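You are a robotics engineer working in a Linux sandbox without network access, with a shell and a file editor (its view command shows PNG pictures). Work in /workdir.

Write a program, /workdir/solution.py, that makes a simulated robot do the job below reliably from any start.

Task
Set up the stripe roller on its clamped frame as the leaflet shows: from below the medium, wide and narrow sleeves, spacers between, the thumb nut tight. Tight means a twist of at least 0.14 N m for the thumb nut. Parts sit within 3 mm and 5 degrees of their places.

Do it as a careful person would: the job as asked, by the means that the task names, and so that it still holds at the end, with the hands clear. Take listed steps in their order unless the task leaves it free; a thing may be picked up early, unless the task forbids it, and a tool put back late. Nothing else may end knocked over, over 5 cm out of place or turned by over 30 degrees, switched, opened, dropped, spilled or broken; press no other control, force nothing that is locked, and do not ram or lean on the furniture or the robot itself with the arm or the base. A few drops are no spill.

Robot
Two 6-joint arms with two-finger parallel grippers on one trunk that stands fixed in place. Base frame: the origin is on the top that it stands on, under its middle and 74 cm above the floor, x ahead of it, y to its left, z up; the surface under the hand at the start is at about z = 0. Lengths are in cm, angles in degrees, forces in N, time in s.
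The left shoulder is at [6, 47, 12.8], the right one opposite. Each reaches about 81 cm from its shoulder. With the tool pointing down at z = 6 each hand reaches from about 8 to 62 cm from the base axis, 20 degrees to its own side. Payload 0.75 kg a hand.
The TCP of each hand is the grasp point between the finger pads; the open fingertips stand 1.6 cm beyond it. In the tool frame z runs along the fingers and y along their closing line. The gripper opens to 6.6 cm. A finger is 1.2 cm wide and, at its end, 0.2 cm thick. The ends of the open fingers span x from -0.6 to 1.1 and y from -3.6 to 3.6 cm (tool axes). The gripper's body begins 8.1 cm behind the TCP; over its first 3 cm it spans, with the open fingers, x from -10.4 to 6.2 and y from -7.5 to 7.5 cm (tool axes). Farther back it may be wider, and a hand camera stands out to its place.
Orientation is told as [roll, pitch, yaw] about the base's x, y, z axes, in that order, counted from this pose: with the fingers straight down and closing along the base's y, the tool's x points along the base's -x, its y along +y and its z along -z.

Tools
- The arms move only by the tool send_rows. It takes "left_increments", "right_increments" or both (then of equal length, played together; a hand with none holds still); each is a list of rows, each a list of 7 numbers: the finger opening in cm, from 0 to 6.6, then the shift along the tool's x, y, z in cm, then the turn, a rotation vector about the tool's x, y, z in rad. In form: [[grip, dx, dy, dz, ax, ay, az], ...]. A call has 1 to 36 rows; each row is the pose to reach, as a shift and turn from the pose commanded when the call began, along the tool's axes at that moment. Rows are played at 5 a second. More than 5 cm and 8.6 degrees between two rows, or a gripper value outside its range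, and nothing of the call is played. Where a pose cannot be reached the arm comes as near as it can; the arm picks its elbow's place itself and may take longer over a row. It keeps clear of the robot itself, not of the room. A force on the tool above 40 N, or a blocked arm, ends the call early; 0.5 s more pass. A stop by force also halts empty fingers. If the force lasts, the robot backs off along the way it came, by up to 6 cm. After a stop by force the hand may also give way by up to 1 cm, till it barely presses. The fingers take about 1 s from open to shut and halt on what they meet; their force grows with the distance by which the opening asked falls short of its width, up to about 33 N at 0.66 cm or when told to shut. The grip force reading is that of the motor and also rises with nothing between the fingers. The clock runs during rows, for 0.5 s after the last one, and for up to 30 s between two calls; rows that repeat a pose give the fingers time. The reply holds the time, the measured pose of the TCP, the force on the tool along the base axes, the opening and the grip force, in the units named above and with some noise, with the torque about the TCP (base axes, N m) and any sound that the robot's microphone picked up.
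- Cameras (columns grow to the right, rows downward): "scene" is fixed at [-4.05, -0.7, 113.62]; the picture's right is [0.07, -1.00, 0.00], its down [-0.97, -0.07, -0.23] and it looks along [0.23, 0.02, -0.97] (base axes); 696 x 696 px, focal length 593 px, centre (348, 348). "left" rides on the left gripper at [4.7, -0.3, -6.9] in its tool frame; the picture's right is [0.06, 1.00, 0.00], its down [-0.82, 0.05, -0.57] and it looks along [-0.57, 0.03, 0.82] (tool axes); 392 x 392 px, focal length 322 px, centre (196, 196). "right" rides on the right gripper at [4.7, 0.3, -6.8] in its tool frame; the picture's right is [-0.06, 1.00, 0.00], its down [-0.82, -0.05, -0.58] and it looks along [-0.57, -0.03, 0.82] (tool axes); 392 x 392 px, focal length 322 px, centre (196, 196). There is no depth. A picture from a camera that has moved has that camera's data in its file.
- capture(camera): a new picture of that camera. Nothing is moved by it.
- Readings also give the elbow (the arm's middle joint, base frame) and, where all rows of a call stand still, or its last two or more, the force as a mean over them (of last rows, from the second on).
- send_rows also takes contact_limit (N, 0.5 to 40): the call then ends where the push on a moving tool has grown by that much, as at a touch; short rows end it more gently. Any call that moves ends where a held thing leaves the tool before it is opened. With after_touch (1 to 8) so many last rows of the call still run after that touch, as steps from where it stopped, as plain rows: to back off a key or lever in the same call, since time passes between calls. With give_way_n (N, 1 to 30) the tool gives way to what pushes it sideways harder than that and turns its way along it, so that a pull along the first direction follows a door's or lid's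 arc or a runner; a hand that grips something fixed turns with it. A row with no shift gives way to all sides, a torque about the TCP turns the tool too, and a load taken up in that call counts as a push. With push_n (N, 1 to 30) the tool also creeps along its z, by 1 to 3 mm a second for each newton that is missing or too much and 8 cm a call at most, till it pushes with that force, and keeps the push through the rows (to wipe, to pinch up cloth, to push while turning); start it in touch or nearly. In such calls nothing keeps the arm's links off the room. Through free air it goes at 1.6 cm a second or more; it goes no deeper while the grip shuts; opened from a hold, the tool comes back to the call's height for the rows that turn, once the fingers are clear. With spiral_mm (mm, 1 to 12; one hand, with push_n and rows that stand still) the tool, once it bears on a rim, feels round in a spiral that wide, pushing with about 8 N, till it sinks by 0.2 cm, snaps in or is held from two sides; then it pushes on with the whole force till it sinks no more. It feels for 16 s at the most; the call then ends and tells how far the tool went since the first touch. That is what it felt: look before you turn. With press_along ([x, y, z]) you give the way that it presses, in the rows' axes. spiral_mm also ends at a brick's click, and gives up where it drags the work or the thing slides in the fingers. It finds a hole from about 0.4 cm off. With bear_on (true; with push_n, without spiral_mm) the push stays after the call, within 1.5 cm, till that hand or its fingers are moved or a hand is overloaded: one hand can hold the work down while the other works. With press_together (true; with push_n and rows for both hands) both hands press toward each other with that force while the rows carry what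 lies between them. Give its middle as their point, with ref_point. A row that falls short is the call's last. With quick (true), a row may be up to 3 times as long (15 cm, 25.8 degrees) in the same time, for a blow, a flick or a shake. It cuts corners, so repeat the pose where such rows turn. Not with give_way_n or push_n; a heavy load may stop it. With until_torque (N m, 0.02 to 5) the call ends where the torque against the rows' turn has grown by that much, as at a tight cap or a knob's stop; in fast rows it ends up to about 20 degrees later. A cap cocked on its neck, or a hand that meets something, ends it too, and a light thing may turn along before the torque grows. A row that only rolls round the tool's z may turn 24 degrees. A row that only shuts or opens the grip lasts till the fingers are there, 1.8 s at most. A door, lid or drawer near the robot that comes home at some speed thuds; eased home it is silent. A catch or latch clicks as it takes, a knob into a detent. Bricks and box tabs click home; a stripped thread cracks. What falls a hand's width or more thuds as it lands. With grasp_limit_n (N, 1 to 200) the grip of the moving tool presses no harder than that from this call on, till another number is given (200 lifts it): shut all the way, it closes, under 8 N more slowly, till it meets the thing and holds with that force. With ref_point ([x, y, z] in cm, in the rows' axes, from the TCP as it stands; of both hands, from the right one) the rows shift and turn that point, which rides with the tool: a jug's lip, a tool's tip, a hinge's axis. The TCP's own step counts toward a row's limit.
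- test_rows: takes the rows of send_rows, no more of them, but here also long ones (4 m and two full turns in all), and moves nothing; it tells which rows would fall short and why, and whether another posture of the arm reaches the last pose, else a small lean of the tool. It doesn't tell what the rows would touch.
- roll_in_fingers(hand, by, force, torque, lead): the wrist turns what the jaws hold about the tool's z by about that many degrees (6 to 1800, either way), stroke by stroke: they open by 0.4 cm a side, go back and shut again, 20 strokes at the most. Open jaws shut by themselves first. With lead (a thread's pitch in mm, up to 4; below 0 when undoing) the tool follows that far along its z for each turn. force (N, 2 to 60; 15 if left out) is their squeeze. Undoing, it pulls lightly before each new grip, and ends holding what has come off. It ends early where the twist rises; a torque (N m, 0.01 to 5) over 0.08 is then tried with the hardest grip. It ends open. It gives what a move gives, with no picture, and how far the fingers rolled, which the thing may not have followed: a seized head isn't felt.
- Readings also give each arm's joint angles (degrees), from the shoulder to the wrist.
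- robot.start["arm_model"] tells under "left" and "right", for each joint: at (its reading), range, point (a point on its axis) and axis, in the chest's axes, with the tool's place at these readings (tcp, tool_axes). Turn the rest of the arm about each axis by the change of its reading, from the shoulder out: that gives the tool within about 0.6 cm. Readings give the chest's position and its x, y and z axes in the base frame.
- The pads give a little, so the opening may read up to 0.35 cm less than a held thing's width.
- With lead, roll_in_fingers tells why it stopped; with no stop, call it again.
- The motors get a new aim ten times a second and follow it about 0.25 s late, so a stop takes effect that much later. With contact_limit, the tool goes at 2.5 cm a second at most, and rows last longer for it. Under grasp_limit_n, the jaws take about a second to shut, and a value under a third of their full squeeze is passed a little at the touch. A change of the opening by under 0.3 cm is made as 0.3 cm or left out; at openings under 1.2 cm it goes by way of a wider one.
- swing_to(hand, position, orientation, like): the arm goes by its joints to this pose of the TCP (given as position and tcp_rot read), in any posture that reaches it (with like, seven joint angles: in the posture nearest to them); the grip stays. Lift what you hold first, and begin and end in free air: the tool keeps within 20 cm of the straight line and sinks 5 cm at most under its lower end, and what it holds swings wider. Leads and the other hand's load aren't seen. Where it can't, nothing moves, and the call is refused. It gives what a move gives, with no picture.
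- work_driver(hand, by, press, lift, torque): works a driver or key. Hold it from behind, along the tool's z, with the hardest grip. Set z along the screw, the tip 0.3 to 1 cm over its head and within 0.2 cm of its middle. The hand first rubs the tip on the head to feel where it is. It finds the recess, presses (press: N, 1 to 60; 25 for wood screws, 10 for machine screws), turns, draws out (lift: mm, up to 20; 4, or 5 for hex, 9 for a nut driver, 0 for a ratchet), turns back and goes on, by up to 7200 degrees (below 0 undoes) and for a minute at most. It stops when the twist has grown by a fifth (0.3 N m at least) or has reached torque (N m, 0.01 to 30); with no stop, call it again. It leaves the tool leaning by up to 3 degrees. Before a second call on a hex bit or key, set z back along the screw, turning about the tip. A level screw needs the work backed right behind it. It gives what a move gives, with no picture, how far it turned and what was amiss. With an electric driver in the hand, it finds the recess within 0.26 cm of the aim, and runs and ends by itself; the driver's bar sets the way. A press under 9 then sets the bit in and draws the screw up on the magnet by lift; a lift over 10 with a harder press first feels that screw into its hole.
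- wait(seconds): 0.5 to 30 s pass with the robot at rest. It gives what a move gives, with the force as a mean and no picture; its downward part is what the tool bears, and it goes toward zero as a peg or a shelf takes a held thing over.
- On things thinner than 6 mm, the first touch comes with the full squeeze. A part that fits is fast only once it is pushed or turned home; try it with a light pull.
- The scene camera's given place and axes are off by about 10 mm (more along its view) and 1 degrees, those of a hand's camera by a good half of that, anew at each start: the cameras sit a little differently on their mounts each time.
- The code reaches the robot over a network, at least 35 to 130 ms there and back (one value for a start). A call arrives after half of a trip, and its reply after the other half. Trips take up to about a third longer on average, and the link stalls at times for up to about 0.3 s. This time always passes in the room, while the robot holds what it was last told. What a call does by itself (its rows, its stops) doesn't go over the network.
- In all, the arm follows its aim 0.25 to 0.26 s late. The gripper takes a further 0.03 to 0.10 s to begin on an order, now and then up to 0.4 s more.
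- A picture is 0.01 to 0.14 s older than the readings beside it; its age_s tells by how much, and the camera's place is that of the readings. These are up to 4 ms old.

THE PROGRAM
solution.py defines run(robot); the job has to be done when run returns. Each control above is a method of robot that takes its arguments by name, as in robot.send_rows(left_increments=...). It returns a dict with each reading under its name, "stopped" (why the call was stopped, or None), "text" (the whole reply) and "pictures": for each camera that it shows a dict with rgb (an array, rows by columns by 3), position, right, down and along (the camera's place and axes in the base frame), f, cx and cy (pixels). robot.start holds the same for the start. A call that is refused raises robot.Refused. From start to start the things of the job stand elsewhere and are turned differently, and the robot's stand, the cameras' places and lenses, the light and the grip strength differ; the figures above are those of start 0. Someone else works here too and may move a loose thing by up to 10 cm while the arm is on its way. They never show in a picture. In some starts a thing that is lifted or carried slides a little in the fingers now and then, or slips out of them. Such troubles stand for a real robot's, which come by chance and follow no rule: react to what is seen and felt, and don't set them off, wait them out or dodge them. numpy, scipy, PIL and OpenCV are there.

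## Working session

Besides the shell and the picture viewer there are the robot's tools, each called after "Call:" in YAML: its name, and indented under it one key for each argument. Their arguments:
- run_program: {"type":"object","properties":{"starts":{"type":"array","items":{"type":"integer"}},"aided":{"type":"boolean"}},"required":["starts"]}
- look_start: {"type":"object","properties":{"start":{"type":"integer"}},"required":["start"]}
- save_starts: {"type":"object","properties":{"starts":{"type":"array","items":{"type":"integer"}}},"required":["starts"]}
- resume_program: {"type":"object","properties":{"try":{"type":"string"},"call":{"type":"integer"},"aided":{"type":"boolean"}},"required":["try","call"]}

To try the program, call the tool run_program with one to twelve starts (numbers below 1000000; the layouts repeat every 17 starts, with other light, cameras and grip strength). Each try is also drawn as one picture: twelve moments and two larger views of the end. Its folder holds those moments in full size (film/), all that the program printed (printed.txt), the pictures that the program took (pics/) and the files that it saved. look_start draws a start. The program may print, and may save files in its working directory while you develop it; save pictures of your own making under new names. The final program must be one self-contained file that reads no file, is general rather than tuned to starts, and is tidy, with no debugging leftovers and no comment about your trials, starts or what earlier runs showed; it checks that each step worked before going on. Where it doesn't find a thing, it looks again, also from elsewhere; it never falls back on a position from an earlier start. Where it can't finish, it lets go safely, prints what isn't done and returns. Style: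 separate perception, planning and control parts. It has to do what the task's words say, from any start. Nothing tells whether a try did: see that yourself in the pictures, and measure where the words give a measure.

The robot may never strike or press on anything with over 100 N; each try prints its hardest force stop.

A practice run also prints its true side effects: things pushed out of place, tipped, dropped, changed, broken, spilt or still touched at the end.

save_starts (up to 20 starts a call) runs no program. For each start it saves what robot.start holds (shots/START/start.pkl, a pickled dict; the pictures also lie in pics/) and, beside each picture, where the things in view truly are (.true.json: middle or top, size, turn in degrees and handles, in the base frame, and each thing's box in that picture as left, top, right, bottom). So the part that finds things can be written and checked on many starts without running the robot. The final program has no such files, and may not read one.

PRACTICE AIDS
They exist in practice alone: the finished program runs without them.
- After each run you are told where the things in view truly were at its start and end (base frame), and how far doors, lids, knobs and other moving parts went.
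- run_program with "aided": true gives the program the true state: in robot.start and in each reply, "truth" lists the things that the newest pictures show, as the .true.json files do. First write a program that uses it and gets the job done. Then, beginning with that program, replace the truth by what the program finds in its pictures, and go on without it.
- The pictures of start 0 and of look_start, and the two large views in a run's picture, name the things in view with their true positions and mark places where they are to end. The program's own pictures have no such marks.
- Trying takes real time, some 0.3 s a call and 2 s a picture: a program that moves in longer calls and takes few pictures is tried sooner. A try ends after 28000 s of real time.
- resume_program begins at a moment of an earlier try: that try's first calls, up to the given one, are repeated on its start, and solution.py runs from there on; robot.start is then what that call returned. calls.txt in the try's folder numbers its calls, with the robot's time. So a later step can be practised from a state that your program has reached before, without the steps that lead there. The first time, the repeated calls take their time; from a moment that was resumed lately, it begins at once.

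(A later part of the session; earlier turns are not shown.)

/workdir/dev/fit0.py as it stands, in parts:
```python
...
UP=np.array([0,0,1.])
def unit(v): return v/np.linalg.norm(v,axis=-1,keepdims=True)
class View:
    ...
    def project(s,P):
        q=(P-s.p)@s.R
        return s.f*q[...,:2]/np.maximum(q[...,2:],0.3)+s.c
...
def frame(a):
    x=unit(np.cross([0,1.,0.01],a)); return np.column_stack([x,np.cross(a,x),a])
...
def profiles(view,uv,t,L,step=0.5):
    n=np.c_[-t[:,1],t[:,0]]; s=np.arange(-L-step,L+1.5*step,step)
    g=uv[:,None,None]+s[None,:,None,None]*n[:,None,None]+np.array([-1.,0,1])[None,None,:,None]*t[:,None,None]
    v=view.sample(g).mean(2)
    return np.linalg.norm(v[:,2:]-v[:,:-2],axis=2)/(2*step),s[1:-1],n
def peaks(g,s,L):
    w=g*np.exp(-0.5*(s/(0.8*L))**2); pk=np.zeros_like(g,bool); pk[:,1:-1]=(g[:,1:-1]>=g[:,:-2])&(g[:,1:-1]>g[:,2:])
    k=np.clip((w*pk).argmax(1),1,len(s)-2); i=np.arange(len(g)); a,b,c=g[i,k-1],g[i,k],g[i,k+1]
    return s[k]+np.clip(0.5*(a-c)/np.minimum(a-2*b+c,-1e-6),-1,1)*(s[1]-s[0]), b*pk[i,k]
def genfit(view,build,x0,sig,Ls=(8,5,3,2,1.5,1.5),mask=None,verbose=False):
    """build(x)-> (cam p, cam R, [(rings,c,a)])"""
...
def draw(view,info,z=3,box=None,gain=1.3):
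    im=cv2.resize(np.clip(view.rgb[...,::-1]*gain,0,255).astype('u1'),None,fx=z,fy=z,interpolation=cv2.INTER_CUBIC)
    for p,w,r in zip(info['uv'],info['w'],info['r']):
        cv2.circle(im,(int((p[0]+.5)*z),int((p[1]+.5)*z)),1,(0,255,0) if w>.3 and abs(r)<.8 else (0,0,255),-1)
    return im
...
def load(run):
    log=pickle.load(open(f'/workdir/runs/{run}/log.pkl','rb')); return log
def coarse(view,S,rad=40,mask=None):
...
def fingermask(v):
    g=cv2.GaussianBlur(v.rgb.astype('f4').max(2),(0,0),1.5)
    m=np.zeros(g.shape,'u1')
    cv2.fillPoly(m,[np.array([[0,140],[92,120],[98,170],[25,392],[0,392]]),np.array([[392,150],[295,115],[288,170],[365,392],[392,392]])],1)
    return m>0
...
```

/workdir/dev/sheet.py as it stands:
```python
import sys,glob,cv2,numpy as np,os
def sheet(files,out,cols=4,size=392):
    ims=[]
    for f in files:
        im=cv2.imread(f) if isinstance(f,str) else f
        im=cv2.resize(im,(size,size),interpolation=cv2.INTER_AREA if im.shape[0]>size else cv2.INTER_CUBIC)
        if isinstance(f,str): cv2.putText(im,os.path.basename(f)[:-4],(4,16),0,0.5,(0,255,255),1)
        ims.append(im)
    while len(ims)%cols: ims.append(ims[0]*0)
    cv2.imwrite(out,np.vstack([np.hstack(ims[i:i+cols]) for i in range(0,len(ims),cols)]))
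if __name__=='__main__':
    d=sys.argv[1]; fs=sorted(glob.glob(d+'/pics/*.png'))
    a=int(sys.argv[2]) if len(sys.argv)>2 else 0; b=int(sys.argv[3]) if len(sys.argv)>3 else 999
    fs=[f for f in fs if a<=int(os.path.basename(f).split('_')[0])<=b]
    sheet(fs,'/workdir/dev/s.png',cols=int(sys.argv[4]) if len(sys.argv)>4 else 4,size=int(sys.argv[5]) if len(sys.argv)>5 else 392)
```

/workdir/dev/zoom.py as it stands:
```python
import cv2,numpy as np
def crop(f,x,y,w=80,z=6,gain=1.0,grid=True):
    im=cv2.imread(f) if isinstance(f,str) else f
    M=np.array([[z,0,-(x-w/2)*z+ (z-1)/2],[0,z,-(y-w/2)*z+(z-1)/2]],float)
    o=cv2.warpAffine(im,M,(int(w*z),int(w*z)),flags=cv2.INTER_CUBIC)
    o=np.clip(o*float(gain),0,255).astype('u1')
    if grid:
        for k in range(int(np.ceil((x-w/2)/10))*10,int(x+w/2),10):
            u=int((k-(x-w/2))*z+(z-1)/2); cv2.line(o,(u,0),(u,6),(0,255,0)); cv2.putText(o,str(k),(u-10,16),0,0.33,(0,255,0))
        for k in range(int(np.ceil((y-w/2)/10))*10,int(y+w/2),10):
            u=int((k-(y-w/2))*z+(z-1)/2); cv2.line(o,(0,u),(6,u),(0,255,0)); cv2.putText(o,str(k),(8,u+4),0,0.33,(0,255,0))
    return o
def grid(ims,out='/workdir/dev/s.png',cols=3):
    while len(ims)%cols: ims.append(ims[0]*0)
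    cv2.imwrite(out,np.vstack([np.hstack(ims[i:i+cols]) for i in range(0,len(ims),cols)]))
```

Call:
run_program:
  starts: [0]
  aided: true

```text
start 0: the program ran to its end; ended at 106 s after 107 calls; force stops 0; side effects: none; picture: runs/005_start0/film.png
truly, at the start (base frame, cm): grey end cap middle [40.5, -6.0, 1.1], turned -124.0 degrees; orange end cap middle [39.2, -27.5, 1.1], turned -131.0 degrees; core tube middle [14.9, -20.5, 6.0], turned -80.0 degrees; medium roller sleeve middle [21.6, 13.5, 1.3], turned -122.0 degrees; blue spacer middle [22.4, -22.5, 1.2], turned 130.0 degrees; wide roller sleeve middle [33.5, 20.6, 2.1], turned 56.0 degrees; green spacer middle [19.4, -30.0, 0.7], turned -73.0 degrees; narrow roller sleeve middle [30.0, 32.1, 0.7], turned -69.0 degrees; thumb nut middle [35.5, 10.9, 0.8], turned 143.0 degrees; leaflet middle [51.8, 21.4, 13.3], turned -85.0 degrees; red tester pot middle [22.5, 70.0, 1.5], turned -85.0 degrees; right window middle [76.2, 55.3, 53.7], turned to 0.0 degrees (shut 0.0, open 40.0)
truly, at the end (base frame, cm): grey end cap middle [40.5, -6.0, 1.1], turned -124.0 degrees; orange end cap middle [39.2, -27.5, 1.1], turned -131.0 degrees; core tube middle [14.9, -20.5, 6.0], turned -80.0 degrees; medium roller sleeve middle [21.6, 13.5, 1.3], turned -122.0 degrees; blue spacer middle [22.4, -22.5, 1.2], turned 130.0 degrees; wide roller sleeve middle [25.6, 21.7, 2.1], turned 46.0 degrees; green spacer middle [19.4, -30.0, 0.7], turned -73.0 degrees; narrow roller sleeve middle [30.0, 32.1, 0.7], turned -69.0 degrees; thumb nut middle [35.5, 10.9, 0.8], turned 143.0 degrees; leaflet middle [51.9, 21.4, 13.3], turned -84.0 degrees
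truly, parts that move: right window turns from 0 (shut) to 40 (open) degrees: 0 at the start, 0 to 0 on the way, 0 at the end
[1.3, -3.3, 0.3] None [] 0.5
left  n 1 t 68.3 err [-0.07 -0.16  0.09] [ 0.1  0.  -0.1] F [2.2, -2.5, 0.5] None [] 0.3
left  n 8 t 70.6 err [-0.29  0.09  0.14] [-0.7 -0.3 -0.1] F [-0.8, -0.8, 1.1] None [] 0.7
right rod n 11 t 73.5 err [ 0.1  -0.54 -0.15] [-0.7  0.2 -0.8] F [0.3, -1.9, -1.3] None [] 1.0
right  n 1 t 74.3 err [0.01 0.02 0.04] [ 0.  -0.1  0.2] F [-1.0, -1.8, -2.5] None [] 0.3
right rod n 5 t 76.2 err [ 0.18  0.61 -0.09] [-0.1  0.2  0.6] F [1.6, 2.3, 1.1] None [] 0.6
right  n 1 t 77.0 err [ 0.04 -0.04 -0.01] [ 0.3 -0.3 -0.3] F [1.4, 1.1, -0.2] None [] 0.4
right rod n 4 t 78.6 err [-0.55 -0.53 -0.16] [-0.7  0.2  0.3] F [-1.2, -1.7, -0.6] None [] 0.5
right  n 1 t 79.4 err [-0.18  0.15  0.03] [0.4 0.1 0.4] F [-1.8, -1.9, -0.4] None [] 0.3
right rod n 2 t 80.6 err [0.08 0.1  0.06] [ 0.2 -0.  -0. ] F [-2.0, -1.3, -0.9] None [] 0.4
right  n 1 t 81.4 err [0.09 0.14 0.07] [ 0.2  0.  -0.1] F [-0.9, -0.9, -0.4] None [] 0.3
right rod n 2 t 82.5 err [ 0.14 -0.09 -0.01] [-0.3 -0.1 -0.4] F [-0.3, -1.0, 0.4] None [] 0.5
right  n 1 t 83.4 err [ 0.08 -0.11 -0.07] [-0.4  0.1 -0.1] F [-0.5, -2.1, -1.5] None [] 0.3
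right rod n 5 t 85.1 err [-0.3   0.27  0.06] [0.5 0.  0.6] F [-1.6, -2.9, -0.4] None [] 0.5
right  n 1 t 86.2 err [-0.04  0.12  0.08] [ 0.1 -0.2  0.1] F [-0.3, -1.7, -0.7] None [] 0.3
right  n 10 t 88.9 err [0.3  0.44 0.08] [ 0.7 -0.  -0.2] F [0.9, 1.3, 1.2] None [] 0.8
right core n 5 t 90.5 err [-0.09 -0.32  0.18] [-0.2 -0.   0. ] F [1.5, 1.4, 1.0] None [] 0.8
right  n 1 t 91.4 err [-0.06 -0.18  0.09] [ 0.1 -0.3 -0.1] F [0.4, 0.4, 0.7] None [] 0.3
right core n 3 t 92.7 err [ 0.01  0.07 -0.44] [-0.9  0.2 -0.1] F [0.1, 3.0, -0.4] None [] 0.4
right  n 1 t 93.5 err [-0.05  0.09 -0.48] [-1.   0.2  0.2] F [1.1, 5.6, -0.2] None [] 0.4
right  n 5 t 95.3 err [-0.18 -0.61  0.1 ] [ 1.8  0.1 -0.1] F [-0.5, -1.4, -0.7] None [] 0.6
right blue n 7 t 97.3 err [0.62 0.27 0.94] [ 0.5 -0.7 -0.7] F [0.5, 0.0, 0.6] None [] 0.8
right  n 1 t 98.2 err [-0.03 -0.04 -0.12] [-0.3 -0.1  0.3] F [1.1, 0.6, -0.3] None [] 0.3
right green n 6 t 100.1 err [-0.17  0.09 -0.12] [-0.2  0.5  1. ] F [1.5, 1.8, -0.4] None [] 0.6
right  n 1 t 100.9 err [-0.07  0.05 -0.12] [-0.2  0.1 -0.1] F [0.4, 0.7, -0.8] None [] 0.3
right green n 4 t 102.6 err [ 0.02 -0.11  0.11] [ 0.  -0.3 -0.2] F [1.5, 2.5, -0.2] None [] 0.5
right  n 1 t 103.4 err [-0.07 -0.05  0.07] [ 0.2 -0.  -0.2] F [-0.3, 0.2, 1.3] None [] 0.3
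right  n 9 t 106.0 err [-0.14 -0.28 -0.5 ] [-0.   0.4 -0.3] F [0.0, -0.7, -0.6] None [] 0.8
```

```bash
cd /workdir; python3 dev/sheet.py runs/005_start0 1 999 7 230; grep -n "grey\|'blocked\|force" runs/005_start0/printed.txt | cut -c1-150 | head -8
```

```text
1:{'grey': [40.5, -6.0, 1.1], 'orange': [39.2, -27.5, 1.1], 'core': [14.9, -20.5, 6.0], 'medium': [21.6, 13.5, 1.3], 'blue': [22.4, -22.5, 1.2], 'wide
28:left grey n 9 t 39.0 err [-0.05 -0.36  0.27] [-0.3 -0.1 -0.1] F [0.3, 0.5, -0.3] None [] 1.1
30:left grey n 2 t 41.0 err [-0.4  -0.08 -1.3 ] [ 1.   0.7 -0.7] F [1.7, -2.5, -0.5] None [] 0.4
```

View /workdir/dev/s.png

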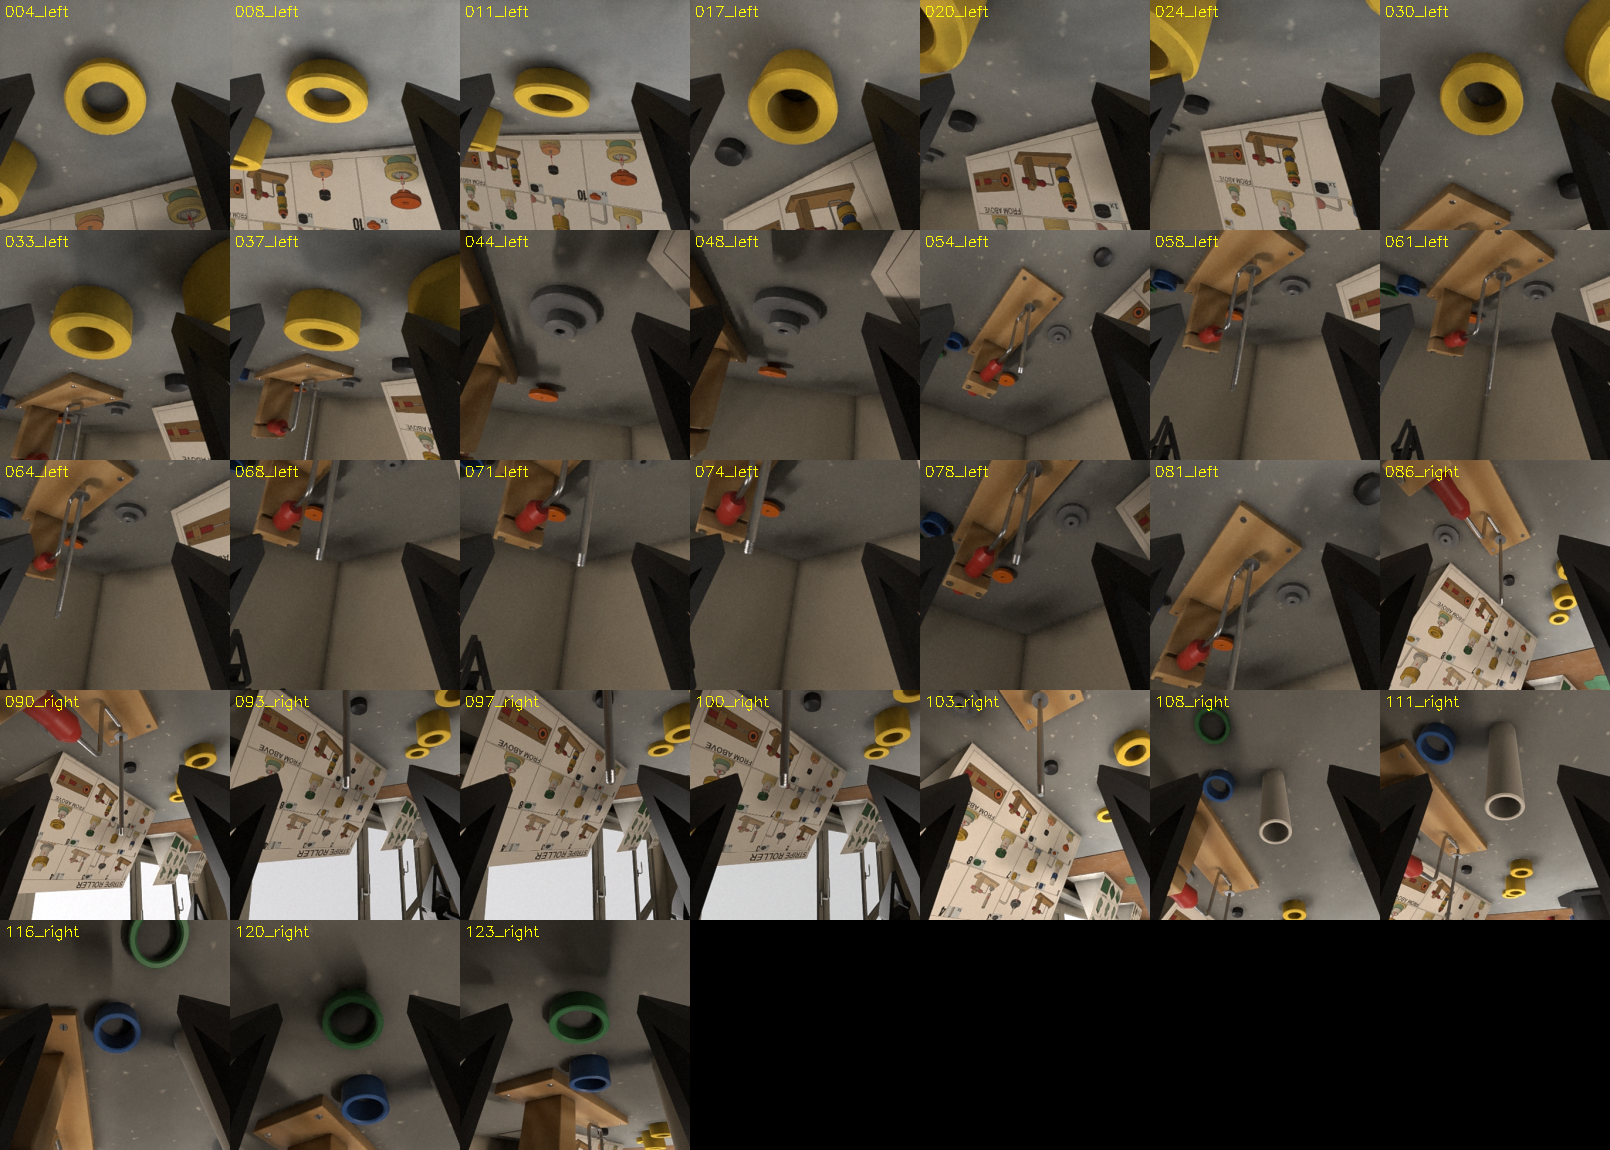

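```bash
cd /workdir/dev; cat >> fit0.py <<'E'
import os,glob
def pic(run,name):
    f=f'/workdir/runs/{run}/pics/{name}'; d=json.load(open(f+'.json')); d['rgb']=cv2.imread(f+'.png')[...,::-1].copy(); return d
E
cat > cal3.py <<'E'
from fit0 import *
from zoom import *
np.set_printoptions(precision=3,suppress=True,linewidth=200)
st=json.load(open('../shots/0/pics/000_scene.true.json'))['things']; T={t['name'].split()[0]:np.array(t['centre'])*[1,1,0] for t in st if 'size' in t}
ims=[]
def one(run,name,k,ro,shape,s0,c=None):
    v=View(pic(run,name)); c=T[k] if c is None else np.array(c,float); mask=fingermask(v)
    sh,sc=coarse(v,[(shape(s0),c,UP)],rad=45); c0=c+v.R[:,:2]@sh*((c-v.p)@v.R[:,2])/v.f; p,R=v.p,v.R
    b=lambda x:(p,R,[(shape(np.array(s0)+x[5:]),c0+x[:3],unit(np.r_[x[3:5],1]))])
    n=len(s0)
    x,info=genfit(v,b,np.zeros(5+n),[1,1,1,.07,.07]+[.1]*n,Ls=(8,8,6,5,4,3,2,1.5,1.5),mask=mask)
    print(name,k,np.array(s0)+x[5:],'sd',info['sd'][5:],'tilt',np.degrees(x[3:5]),'dc',c0+x[:3]-c,'%.2f %.2f'%(info['good'],info['rms']))
    m=(info['uv'].min(0)+info['uv'].max(0))/2*3; w=np.ptp(info['uv'],axis=0).max()*3+30
    ims.append(cv2.resize(cv2.getRectSubPix(draw(v,info,gain=1.7),(int(w),int(w)),tuple(m)),(390,390),interpolation=cv2.INTER_AREA))
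r='005_start0'
for n,k,h in [('004_left','narrow',1.4),('008_left','narrow',1.4),('011_left','narrow',1.4),('017_left','wide',4.2),('030_left','medium',2.5),('033_left','medium',2.5),('037_left','medium',2.5)]:
    one(r,n,k,0,lambda s:[(s[0],2.7,0,s[1])],[1.6,h])
for n,k,h in [('116_right','blue',2.4),('120_right','blue',2.4),('120_right','green',1.4),('123_right','green',1.4)]:
    one(r,n,k,0,lambda s:[(s[0],2.0,0,s[1])],[1.6,h])
for n in ['108_right','111_right']: one(r,n,'core',0,lambda s:[(s[0],s[1],0,12)],[1.2,1.5])
for n in ['044_left','048_left']: one(r,n,'grey',0,lambda s:[(s[0],2.4,0,s[1]),(s[0],s[2],s[1],s[3])],[.33,.8,1.15,2.1])
one('003_start0','018_right','orange',0,lambda s:[(s[0],1.15,0,1.2),(s[0],2.4,1.2,1.2+s[1])],[.33,.9],[34.2,-32,0])
one('003_start0','030_left','thumb',0,lambda s:[(0,1.4,0,s[0])],[1.6])
grid([ims[i] for i in (1,3,5,8,10,12,13,15)],cols=4)
E
python3 cal3.py
```

```text
004_left narrow [1.525 1.115] sd [0.003 0.012] tilt [-2.411 -0.97 ] dc [-0.522 -0.402  1.102] 0.96 0.23
008_left narrow [1.511 1.107] sd [0.004 0.006] tilt [-3.531 -2.099] dc [-1.086 -0.578  1.023] 0.92 0.25
011_left narrow [1.486 1.143] sd [0.007 0.007] tilt [-4.064 -2.192] dc [-1.381 -0.795  0.906] 0.84 0.30
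017_left wide [1.531 3.893] sd [0.003 0.02 ] tilt [-2.657 -0.405] dc [-0.605 -0.33   0.982] 0.92 0.26
030_left medium [1.527 2.187] sd [0.003 0.015] tilt [-2.593  0.303] dc [-0.689 -0.252  0.994] 0.96 0.26
033_left medium [1.51  2.136] sd [0.004 0.008] tilt [-4.069 -0.043] dc [-1.376 -0.152  0.976] 0.94 0.25
037_left medium [1.489 2.18 ] sd [0.007 0.008] tilt [-4.352  0.158] dc [-1.867 -0.222  0.86 ] 0.87 0.27
116_right blue [1.52  2.222] sd [0.006 0.027] tilt [-1.496 -2.088] dc [0.125 0.613 0.381] 0.89 0.31
120_right blue [1.535 2.215] sd [0.007 0.014] tilt [-1.736 -2.191] dc [0.187 0.143 0.454] 0.82 0.23
120_right green [1.51 1.17] sd [0.003 0.016] tilt [-1.31  -2.147] dc [-0.107  0.574  0.326] 0.88 0.27
123_right green [1.545 1.22 ] sd [0.005 0.008] tilt [-0.687 -2.3  ] dc [0.014 0.318 0.465] 0.78 0.24
108_right core [1.193 1.54 ] sd [0.016 0.018] tilt [ 0.026 -2.452] dc [-0.117  1.399 -0.109] 0.95 0.21
111_right core [1.416 1.441] sd [0.021 0.019] tilt [ 0.774 -0.349] dc [-0.415  1.559 -0.449] 0.56 0.35
044_left grey [0.361 0.722 1.135 1.774] sd [0.014 0.008 0.005 0.011] tilt [-4.694 -0.103] dc [-0.789  0.549  0.386] 0.65 0.26
048_left grey [0.26  0.737 1.121 1.771] sd [0.019 0.007 0.005 0.009] tilt [-5.43  -0.427] dc [-0.984  0.725  0.043] 0.62 0.24
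018_right orange [0.355 0.893] sd [0.008 0.046] tilt [-5.563 -2.508] dc [0.488 0.925 0.836] 0.15 0.43
030_left thumb [1.374] sd [0.016] tilt [-3.791 -1.792] dc [-0.555 -1.286  0.156] 0.92 0.19
```

View /workdir/dev/s.png

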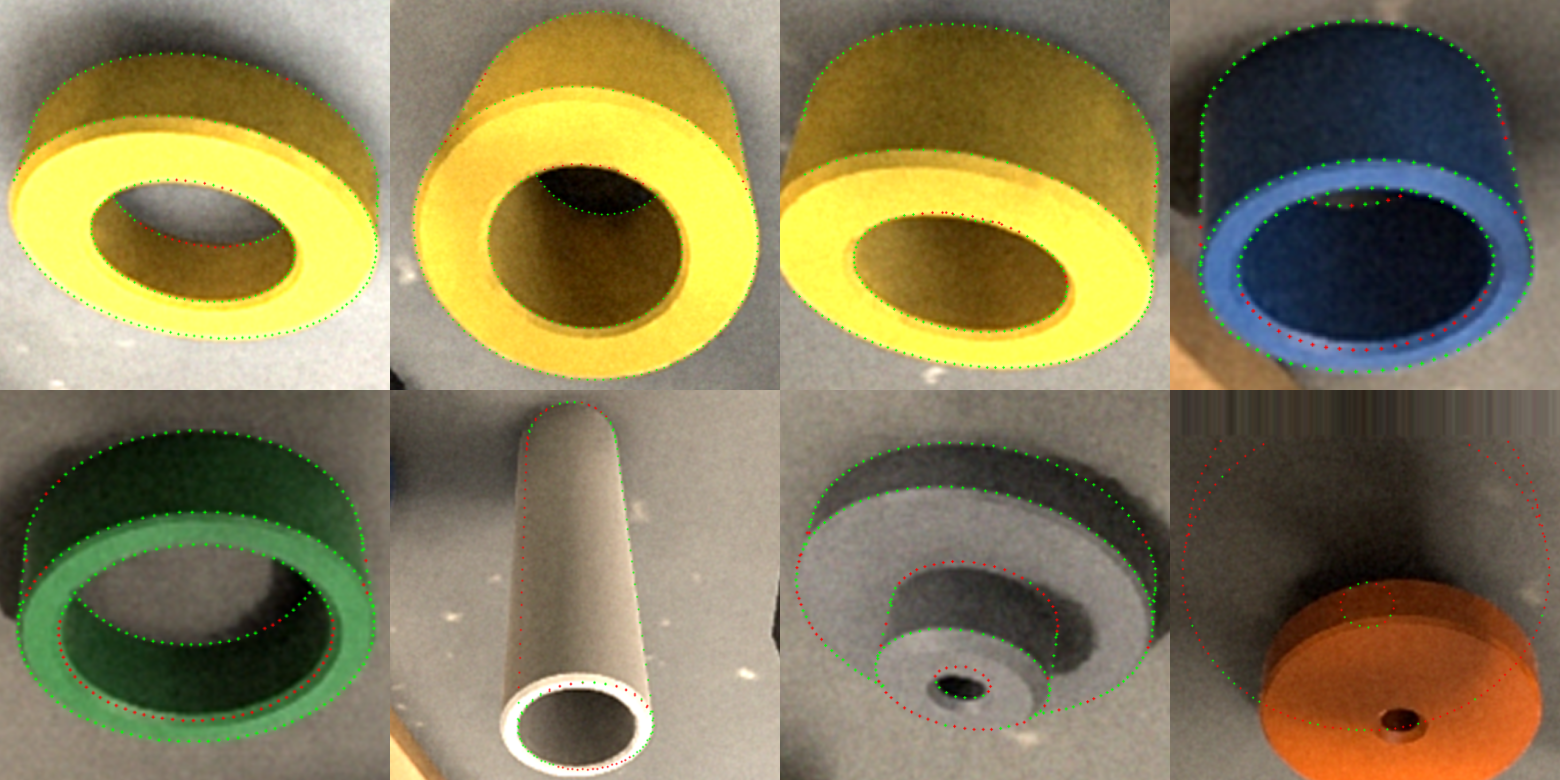

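```bash
cd /workdir/dev; cat > fit1.py <<'E'
from fit0 import *
def chamfered(pts):
    """(r,h,c) anticlockwise in the (r,h) plane -> polygon with chamfers"""
    P=np.array(pts,float); out=[]
    for i,(r,h,c) in enumerate(P):
        v=P[i,:2]
        if c>0: out+= [v+c*unit(P[i-1,:2]-v),v+c*unit(P[(i+1)%len(P),:2]-v)]
        else: out.append(v)
    return np.array(out)
def ring(ri,ro,h,ci,co): return chamfered([(ri,0,ci),(ro,0,co),(ro,h,co),(ri,h,ci)])
def hidden(prof,eye,P):
    d=P-eye; tmax=1-0.06/np.linalg.norm(d,axis=1); out=np.zeros(len(P),bool)
    A=(d[:,:2]**2).sum(1); B=d[:,:2]@eye[:2]; C=eye[:2]@eye[:2]; dz=np.where(abs(d[:,2])<1e-9,1e-9,d[:,2])
    for (r0,h0),(r1,h1) in zip(prof,np.roll(prof,-1,0)):
        if abs(h1-h0)<1e-6:
            t=(h0-eye[2])/dz; rho=np.sqrt(np.maximum(A*t*t+2*B*t+C,0)); out|=(t>0)&(t<tmax)&(rho>min(r0,r1))&(rho<max(r0,r1))
        elif max(r0,r1)>0:
            k=(r1-r0)/(h1-h0); re=r0+k*(eye[2]-h0); a,b,c=A-(k*dz)**2,B-re*k*dz,C-re*re; a=np.where(abs(a)<1e-9,1e-9,a); disc=b*b-a*c; sq=np.sqrt(np.maximum(disc,0))
            for t in((-b-sq)/a,(-b+sq)/a):
                h=eye[2]+t*dz; out|=(disc>0)&(t>0)&(t<tmax)&(h>min(h0,h1))&(h<max(h0,h1))
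    return out
def samples(prof,eye,px):
    I=[]; phi0=np.arctan2(eye[1],eye[0]); D=np.hypot(*eye[:2]); e=np.roll(prof,-1,0)-prof; N=unit(np.c_[e[:,1],-e[:,0]])
    for i,(r,h) in enumerate(prof):
        if r<=0: continue
        n=int(np.clip(2*np.pi*r*px/3,12,120)); a=phi0+np.arange(n)*2*np.pi/n
        to=np.c_[D*np.cos(a-phi0)-r,a*0+eye[2]-h]; f1,f2=to@N[i-1]>0,to@N[i]>0
        w=np.where(f1!=f2,1.,np.where(f1&f2,0.4 if min(abs(N[i-1,1]),abs(N[i,1]))<0.1 else 0,0))
        I.append(np.c_[a*0+i,a*0,a,w,a*0][w>0])
        if N[i,0]>0.99 and D>r:
            n=int(np.clip(e[i,1]*px/3*D/np.linalg.norm(eye-[0,0,h]),2,80)); hf=(np.arange(n)+.5)/n
            for sg in(-1,1): I.append(np.c_[hf*0+i,hf,phi0+sg*np.arccos(r/D)+hf*0,hf*0+1,hf*0+1])
    I=np.vstack(I); P=place(prof,I); T=np.where(I[:,4:]>0,UP,np.c_[-np.sin(I[:,2]),np.cos(I[:,2]),I[:,2]*0]); v=~hidden(prof,eye,P)
    return P[v],T[v],I[v]
def place(prof,I):
    i=I[:,0].astype(int); rh=prof[i]+(np.roll(prof,-1,0)[i]-prof[i])*I[:,1:2]
    return np.c_[rh[:,0]*np.cos(I[:,2]),rh[:,0]*np.sin(I[:,2]),rh[:,1]]
import fit0; fit0.samples=samples
def genfit(view,build,x0,sig,Ls=(8,5,3,2,1.5,1.5),mask=None):
    x0=np.array(x0,float); x=x0.copy(); sig=np.array(sig,float)
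    for L in Ls:
        view.p,view.R,S=build(x); ids=[];UV=[];TT=[]
        for m,(prof,c,a) in enumerate(S):
            F=frame(a); P,T,I=samples(prof,(view.p-c)@F,view.f/np.linalg.norm(view.p-c)); W=P@F.T+c
            uv=view.project(W); t=unit(view.project(W+0.01*T@F.T)-uv)
            ok=(uv>3).all(1)&(uv<view.rgb.shape[0]-4).all(1)&((W-view.p)@view.R[:,2]>1)
            for m2,(r2,c2,a2) in enumerate(S):
                if m2!=m: F2=frame(a2); ok&=~hidden(r2,(view.p-c2)@F2,(W-c2)@F2)
            if mask is not None: ok[ok]&=~mask[uv[ok,1].round().astype(int),uv[ok,0].round().astype(int)]
            ids.append(I[ok]);UV.append(uv[ok]);TT.append(t[ok])
        uv=np.vstack(UV);t=np.vstack(TT)
        g,s,n=profiles(view,uv,t,L); off,st=peaks(g,s,L); tgt=uv+off[:,None]*n; w=np.clip((st-0.05)/0.25,0,1); w0=np.vstack(ids)[:,3]
        def res(x):
            view.p,view.R,S=build(x)
            return ((view.project(np.vstack([place(prof,I)@frame(a).T+c for (prof,c,a),I in zip(S,ids)]))-tgt)*n).sum(1)
        for it in range(4):
            r=res(x); J=np.column_stack([(res(x+1e-4*e)-r)/1e-4 for e in np.eye(len(x))])
            ww=w0*w/(1+(r/(0.25*L))**2)
            H=J.T@(J*ww[:,None])+np.diag(1/sig**2); x=x-np.linalg.solve(H,J.T@(ww*r)+(x-x0)/sig**2)
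    r=res(x)
    return x,dict(uv=tgt-(-r)[:,None]*n,w=w,r=r,sd=np.sqrt(np.diag(np.linalg.inv(H)))*0.5,good=float((w*(abs(r)<0.8)).mean()),rms=float(np.sqrt((ww*r*r).sum()/ww.sum())))
E
cat > cal3.py <<'E'
from fit1 import *
from zoom import *
np.set_printoptions(precision=3,suppress=True,linewidth=200)
st=json.load(open('../shots/0/pics/000_scene.true.json'))['things']; T={t['name'].split()[0]:np.array(t['centre'])*[1,1,0] for t in st if 'size' in t}
ims=[]
def one(run,name,k,shape,s0,c=None,t0=(-3,-1.5)):
    v=View(pic(run,name)); c=T[k] if c is None else np.array(c,float); mask=fingermask(v); t0=np.radians(t0)
    sh,sc=coarse(v,[(shape(s0),c,unit(np.r_[t0,1]))],rad=45); c0=c+v.R[:,:2]@sh*((c-v.p)@v.R[:,2])/v.f; p,R=v.p,v.R
    x,info=genfit(v,lambda x:(p,R,[(shape(s0),c0+x[:3],unit(np.r_[x[3:5]+t0,1]))]),np.zeros(5),[1,1,1,.05,.05],Ls=(8,8,6,5,4,3,2),mask=mask); c0=c0+x[:3]; t0=t0+x[3:]
    b=lambda x:(p,R,[(shape(np.array(s0)+x[5:]),c0+x[:3],unit(np.r_[x[3:5]+t0,1]))])
    n=len(s0)
    x,info=genfit(v,b,np.zeros(5+n),[1,1,1,.07,.07]+[.03]*n,Ls=(3,2,2,1.5,1.5,1.5),mask=mask)
    print(name,k,np.array(s0)+x[5:],'tilt',np.degrees(x[3:5]+t0),'dc',c0+x[:3]-c,'%.2f %.2f'%(info['good'],info['rms']))
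    m=(info['uv'].min(0)+info['uv'].max(0))/2*3; w=np.ptp(info['uv'],axis=0).max()*3+30
    ims.append(cv2.resize(cv2.getRectSubPix(draw(v,info,gain=1.7),(int(w),int(w)),tuple(m)),(390,390),interpolation=cv2.INTER_AREA))
r='005_start0'
for n,k,h in [('004_left','narrow',1.4),('008_left','narrow',1.4),('011_left','narrow',1.4),('017_left','wide',4.2),('030_left','medium',2.5),('033_left','medium',2.5),('037_left','medium',2.5)]:
    one(r,n,k,lambda s:ring(s[0],2.7,s[1],s[2],s[3]),[1.53,h,.08,.15])
for n,k,h in [('116_right','blue',2.4),('120_right','blue',2.4),('120_right','green',1.4),('123_right','green',1.4)]:
    one(r,n,k,lambda s:ring(s[0],2.0,s[1],s[2],s[3]),[1.53,h,.08,.08])
for n in ['108_right','111_right']: one(r,n,'core',lambda s:ring(s[0],s[1],12,.04,.04),[1.2,1.5],t0=(0,-2.5))
for n in ['044_left','048_left']: one(r,n,'grey',lambda s:chamfered([(s[0],0,s[4]),(2.4,0,s[5]),(2.4,s[1],s[5]),(s[2],s[1],0),(s[2],s[3],s[6]),(s[0],s[3],s[4])]),[.33,.9,1.14,2.1,.08,.08,.1],t0=(-5,0))
one('003_start0','018_right','orange',lambda s:chamfered([(s[0],0,s[2]),(1.14,0,.1),(1.14,1.2,0),(2.4,1.2,s[3]),(2.4,1.2+s[1],s[3]),(s[0],1.2+s[1],s[2])]),[.33,.9,.08,.08],[34.7,-31.2,.8])
one('003_start0','030_left','thumb',lambda s:chamfered([(0,0,0),(1.4,0,s[1]),(1.4,s[0],s[1]),(0,s[0],0)]),[1.6,.1])
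grid([ims[i] for i in (1,3,5,8,10,12,13,15)],cols=4)
E
python3 cal3.py
```

```text
004_left narrow [1.524 1.379 0.112 0.159] tilt [-2.577 -0.957] dc [-0.516 -0.399  0.982] 0.97 0.20
008_left narrow [1.524 1.38  0.115 0.149] tilt [-3.183 -2.518] dc [-1.084 -0.565  0.874] 0.99 0.18
011_left narrow [1.519 1.396 0.112 0.156] tilt [-3.242 -3.005] dc [-1.419 -0.755  0.782] 0.91 0.20
017_left wide [1.526 4.169 0.116 0.177] tilt [-2.585 -0.476] dc [-0.608 -0.319  0.877] 0.97 0.23
030_left medium [1.528 2.468 0.115 0.179] tilt [-2.688  0.268] dc [-0.68  -0.249  0.873] 0.99 0.20
033_left medium [1.528 2.464 0.132 0.174] tilt [-3.873 -0.768] dc [-1.358 -0.149  0.769] 1.00 0.17
037_left medium [1.528 2.467 0.125 0.169] tilt [-4.041 -0.962] dc [-1.859 -0.195  0.685] 0.97 0.19
116_right blue [1.523 2.386 0.115 0.073] tilt [-1.276 -2.235] dc [0.119 0.623 0.296] 0.94 0.24
120_right blue [1.525 2.375 0.115 0.089] tilt [-1.322 -1.823] dc [0.165 0.111 0.388] 0.84 0.23
120_right green [1.516 1.381 0.12  0.078] tilt [-1.153 -2.132] dc [-0.1    0.591  0.192] 0.90 0.23
123_right green [1.515 1.37  0.13  0.079] tilt [-0.407 -1.998] dc [0.001 0.304 0.399] 0.95 0.19
108_right core [1.184 1.522] tilt [ 0.049 -2.414] dc [-0.154  1.306  0.032] 0.96 0.22
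111_right core [1.185 1.522] tilt [ 0.51  -2.622] dc [-0.379  1.392  0.101] 0.92 0.26
044_left grey [0.329 0.903 1.127 2.075 0.091 0.096 0.11 ] tilt [-4.922 -0.607] dc [-0.776  0.554  0.28 ] 0.62 0.28
048_left grey [0.33  0.894 1.156 2.087 0.081 0.092 0.107] tilt [-5.434 -4.512] dc [-1.007  0.378 -0.45 ] 0.55 0.29
018_right orange [0.33  0.899 0.081 0.082] tilt [-13.656  -4.09 ] dc [1.093 1.276 0.466] 0.29 0.25
030_left thumb [1.588 0.12 ] tilt [-3.309 -2.33 ] dc [-0.582 -1.25   0.072] 0.95 0.18
```

View /workdir/dev/s.png

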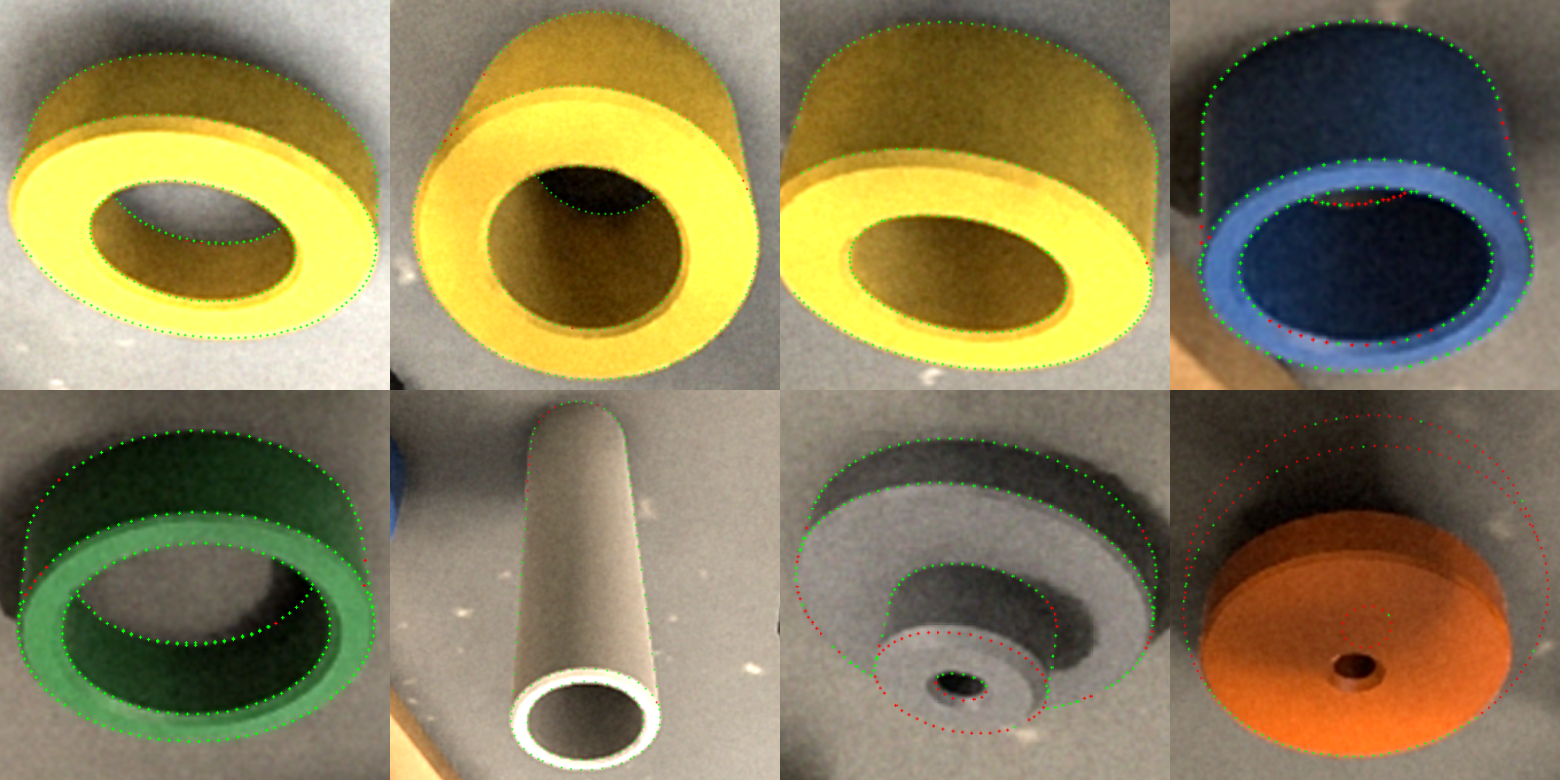

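```bash
cd /workdir/dev; python3 -c "
from zoom import *
d='../runs/005_start0/pics/'
grid([crop(d+'054_left.png',160,175,w=250,z=3,gain=1.4),crop('../runs/003_start0/pics/014_right.png',175,220,w=350,z=750/350,gain=1.4)],cols=2)
"
```

```text
(no output)
```

View /workdir/dev/s.png

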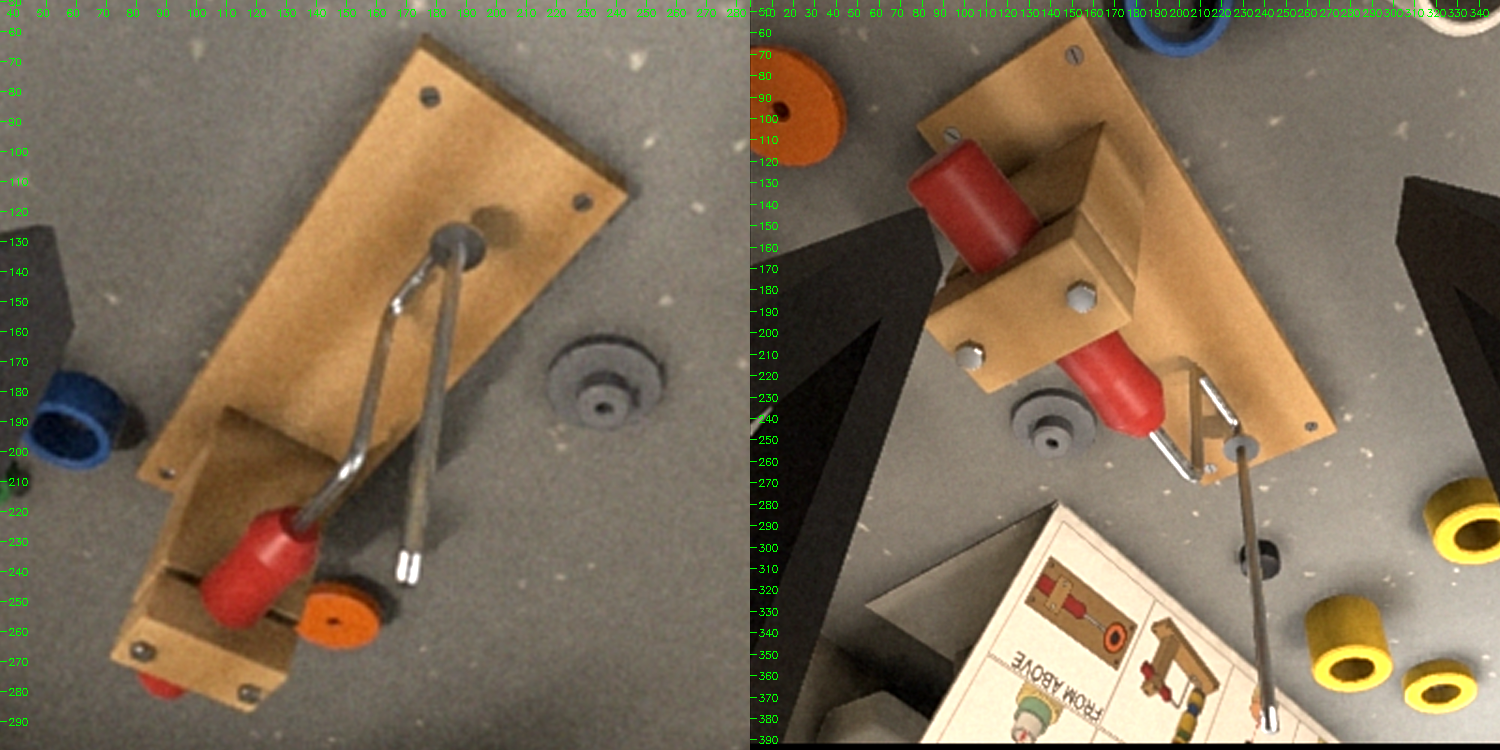

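```bash
cd /workdir/dev; cat > cal4.py <<'E'
from fit1 import *
np.set_printoptions(precision=2,suppress=True,linewidth=200)
names='ox oy bw y0 y1 bh sw s0 s1 wz tip pw p0 p1 cw cz bo boz wy wz0 hz hy0 hy1'.split()
x0=[30.5,-1.7,4.5,4,-22,1.5,3.5,3,-21,3.5,19,3,-14,-18,3.3,13,2.3,13.3,-5,2.5,10,-9,-21]
def pts(x):
    g=dict(zip(names,x)); o=np.array([g['ox'],g['oy'],0]); P={}
    for a,sa in(('-',-1),('+',1)):
        for b,k in(('+','0'),('-','1')):
            P['b'+a+b]=o+[sa*g['bw'],g['y'+k],g['bh']]; P['s'+a+b]=o+[sa*g['sw'],g['s'+k],g['bh']]
            P['p'+a+b]=o+[sa*g['pw'],g['p'+k],g['bh']]; P['c'+a+b]=o+[sa*g['cw'],g['p'+k],g['cz']]
        P['bolt'+a]=o+[sa*g['bo'],(g['p0']+g['p1'])/2,g['boz']]
    P['washer']=o+[0,0,g['wz']];P['tip']=o+[0,0,g['tip']];P['w0']=o+[0,g['wy'],g['wz0']];P['w1']=o+[0,g['wy'],g['hz']];P['h0']=o+[0,g['hy0'],g['hz']];P['h1']=o+[0,g['hy1'],g['hz']]
    P.update(grey=[40.5,-6,2.1],oA=[39.2,-27.5,2.1],oB=[34.2,-32,2.1],blue=[22.4,-22.5,2.4],wide=[33.5,20.6,4.2],narrow=[30,32.1,1.4],nut=[35.5,10.9,1.6])
    return P
L={'b-+':(420,48),'b++':(628,197),'b--':(137,476),'s-+':(430,96),'s++':(583,203),'s--':(167,473),'washer':(457,248),'tip':(408,581),'p-+':(226,406),'c-+':(134,612),'c++':(288,675),'c+-':(250,712),'c--':(110,657),'bolt-':(143,651),'bolt+':(250,694),'w0':(396,303),'w1':(351,466),'h0':(300,523),'grey':(604,408),'oA':(333,621),'blue':(72,436)}
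Rr={'b--':(1084,14),'b+-':(916,128),'b-+':(1336,431),'b++':(1206,487),'s--':(1074,55),'s+-':(952,135),'s-+':(1311,426),'s++':(1210,468),'washer':(1241,447),'tip':(1271,727),'p--':(1104,121),'p-+':(1146,187),'c--':(1075,238),'c-+':(1132,318),'c++':(988,393),'c+-':(924,321),'bolt-':(1081,297),'bolt+':(970,355),'w0':(1197,371),'w1':(1196,476),'h0':(1150,428),'h1':(940,165),'grey':(1051,442),'oB':(781,111),'wide':(1351,668),'narrow':(1440,692),'nut':(1261,565)}
L={k:((u-1)/3+35,(v-1)/3+50) for k,(u,v) in L.items()}; Rr={k:((u-750.57)/(750/350),(v-.57)/(750/350)+45) for k,(u,v) in Rr.items()}
V=[View(pic('005_start0','054_left')),View(pic('003_start0','014_right'))]; C0=[(v.p.copy(),v.R.copy()) for v in V]
def res(x):
    P=pts(x[12:]); r=[]
    for i,(v,o) in enumerate(zip(V,(L,Rr))):
        v.p=C0[i][0]+x[6*i:6*i+3]; v.R=Rot.from_rotvec(x[6*i+3:6*i+6]).as_matrix()@C0[i][1]
        r+=[v.project(np.array(P[k]))-o[k] for k in o]
    return np.r_[np.ravel(r),(x[12:]-x0)*0.05]
s=least_squares(res,np.r_[np.zeros(12),x0],loss='soft_l1',f_scale=.5); print(np.abs(s.fun).mean(),np.abs(s.fun).max())
print({k:round(float(v),2) for k,v in zip(names,s.x[12:])}); print(s.x[:3],np.degrees(s.x[3:6]),s.x[6:9],np.degrees(s.x[9:12]))
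v=V[1]
for uv in [(1058,501),(865,605)]:
    d=v.ray([(uv[0]-750.57)/(750/350),(uv[1]-.57)/(750/350)+45]); print(v.p-d*v.p[2]/d[2])
E
python3 cal4.py
python3 - <<'E'
import sys; sys.path.insert(0,'/workdir/dev')
from zoom import *
ims=[]
for i,h in [(0,'right'),(3,'right'),(7,'left'),(12,'left')]:
    f=f'/workdir/shots/{i}/pics/000_{h}.png'
    im=cv2.imread(f); im=(255*(im/255.)**0.55).astype('u1')
    ims.append(crop(im,196,196,w=392,z=1.9))
grid(ims[:2],cols=2)
E
```

```text
1.0739891877574297 75.12593830186528
{'ox': 30.29, 'oy': -1.94, 'bw': 4.51, 'y0': 4.04, 'y1': -22.16, 'bh': 1.59, 'sw': 3.36, 's0': 2.85, 's1': -21.06, 'wz': 4.25, 'tip': 18.97, 'pw': 2.9, 'p0': -14.64, 'p1': -18.02, 'cw': 3.0, 'cz': 13.33, 'bo': 2.22, 'boz': 13.69, 'wy': -5.03, 'wz0': 2.23, 'hz': 11.17, 'hy0': -8.82, 'hy1': -21.52}
[0.24 0.48 0.23] [-0.57  3.42  5.28] [ 0.   -0.58  1.19] [-2.27  0.41  2.31]
[44.7  -0.16  0.  ]
[64.19  1.62  0.  ]
```

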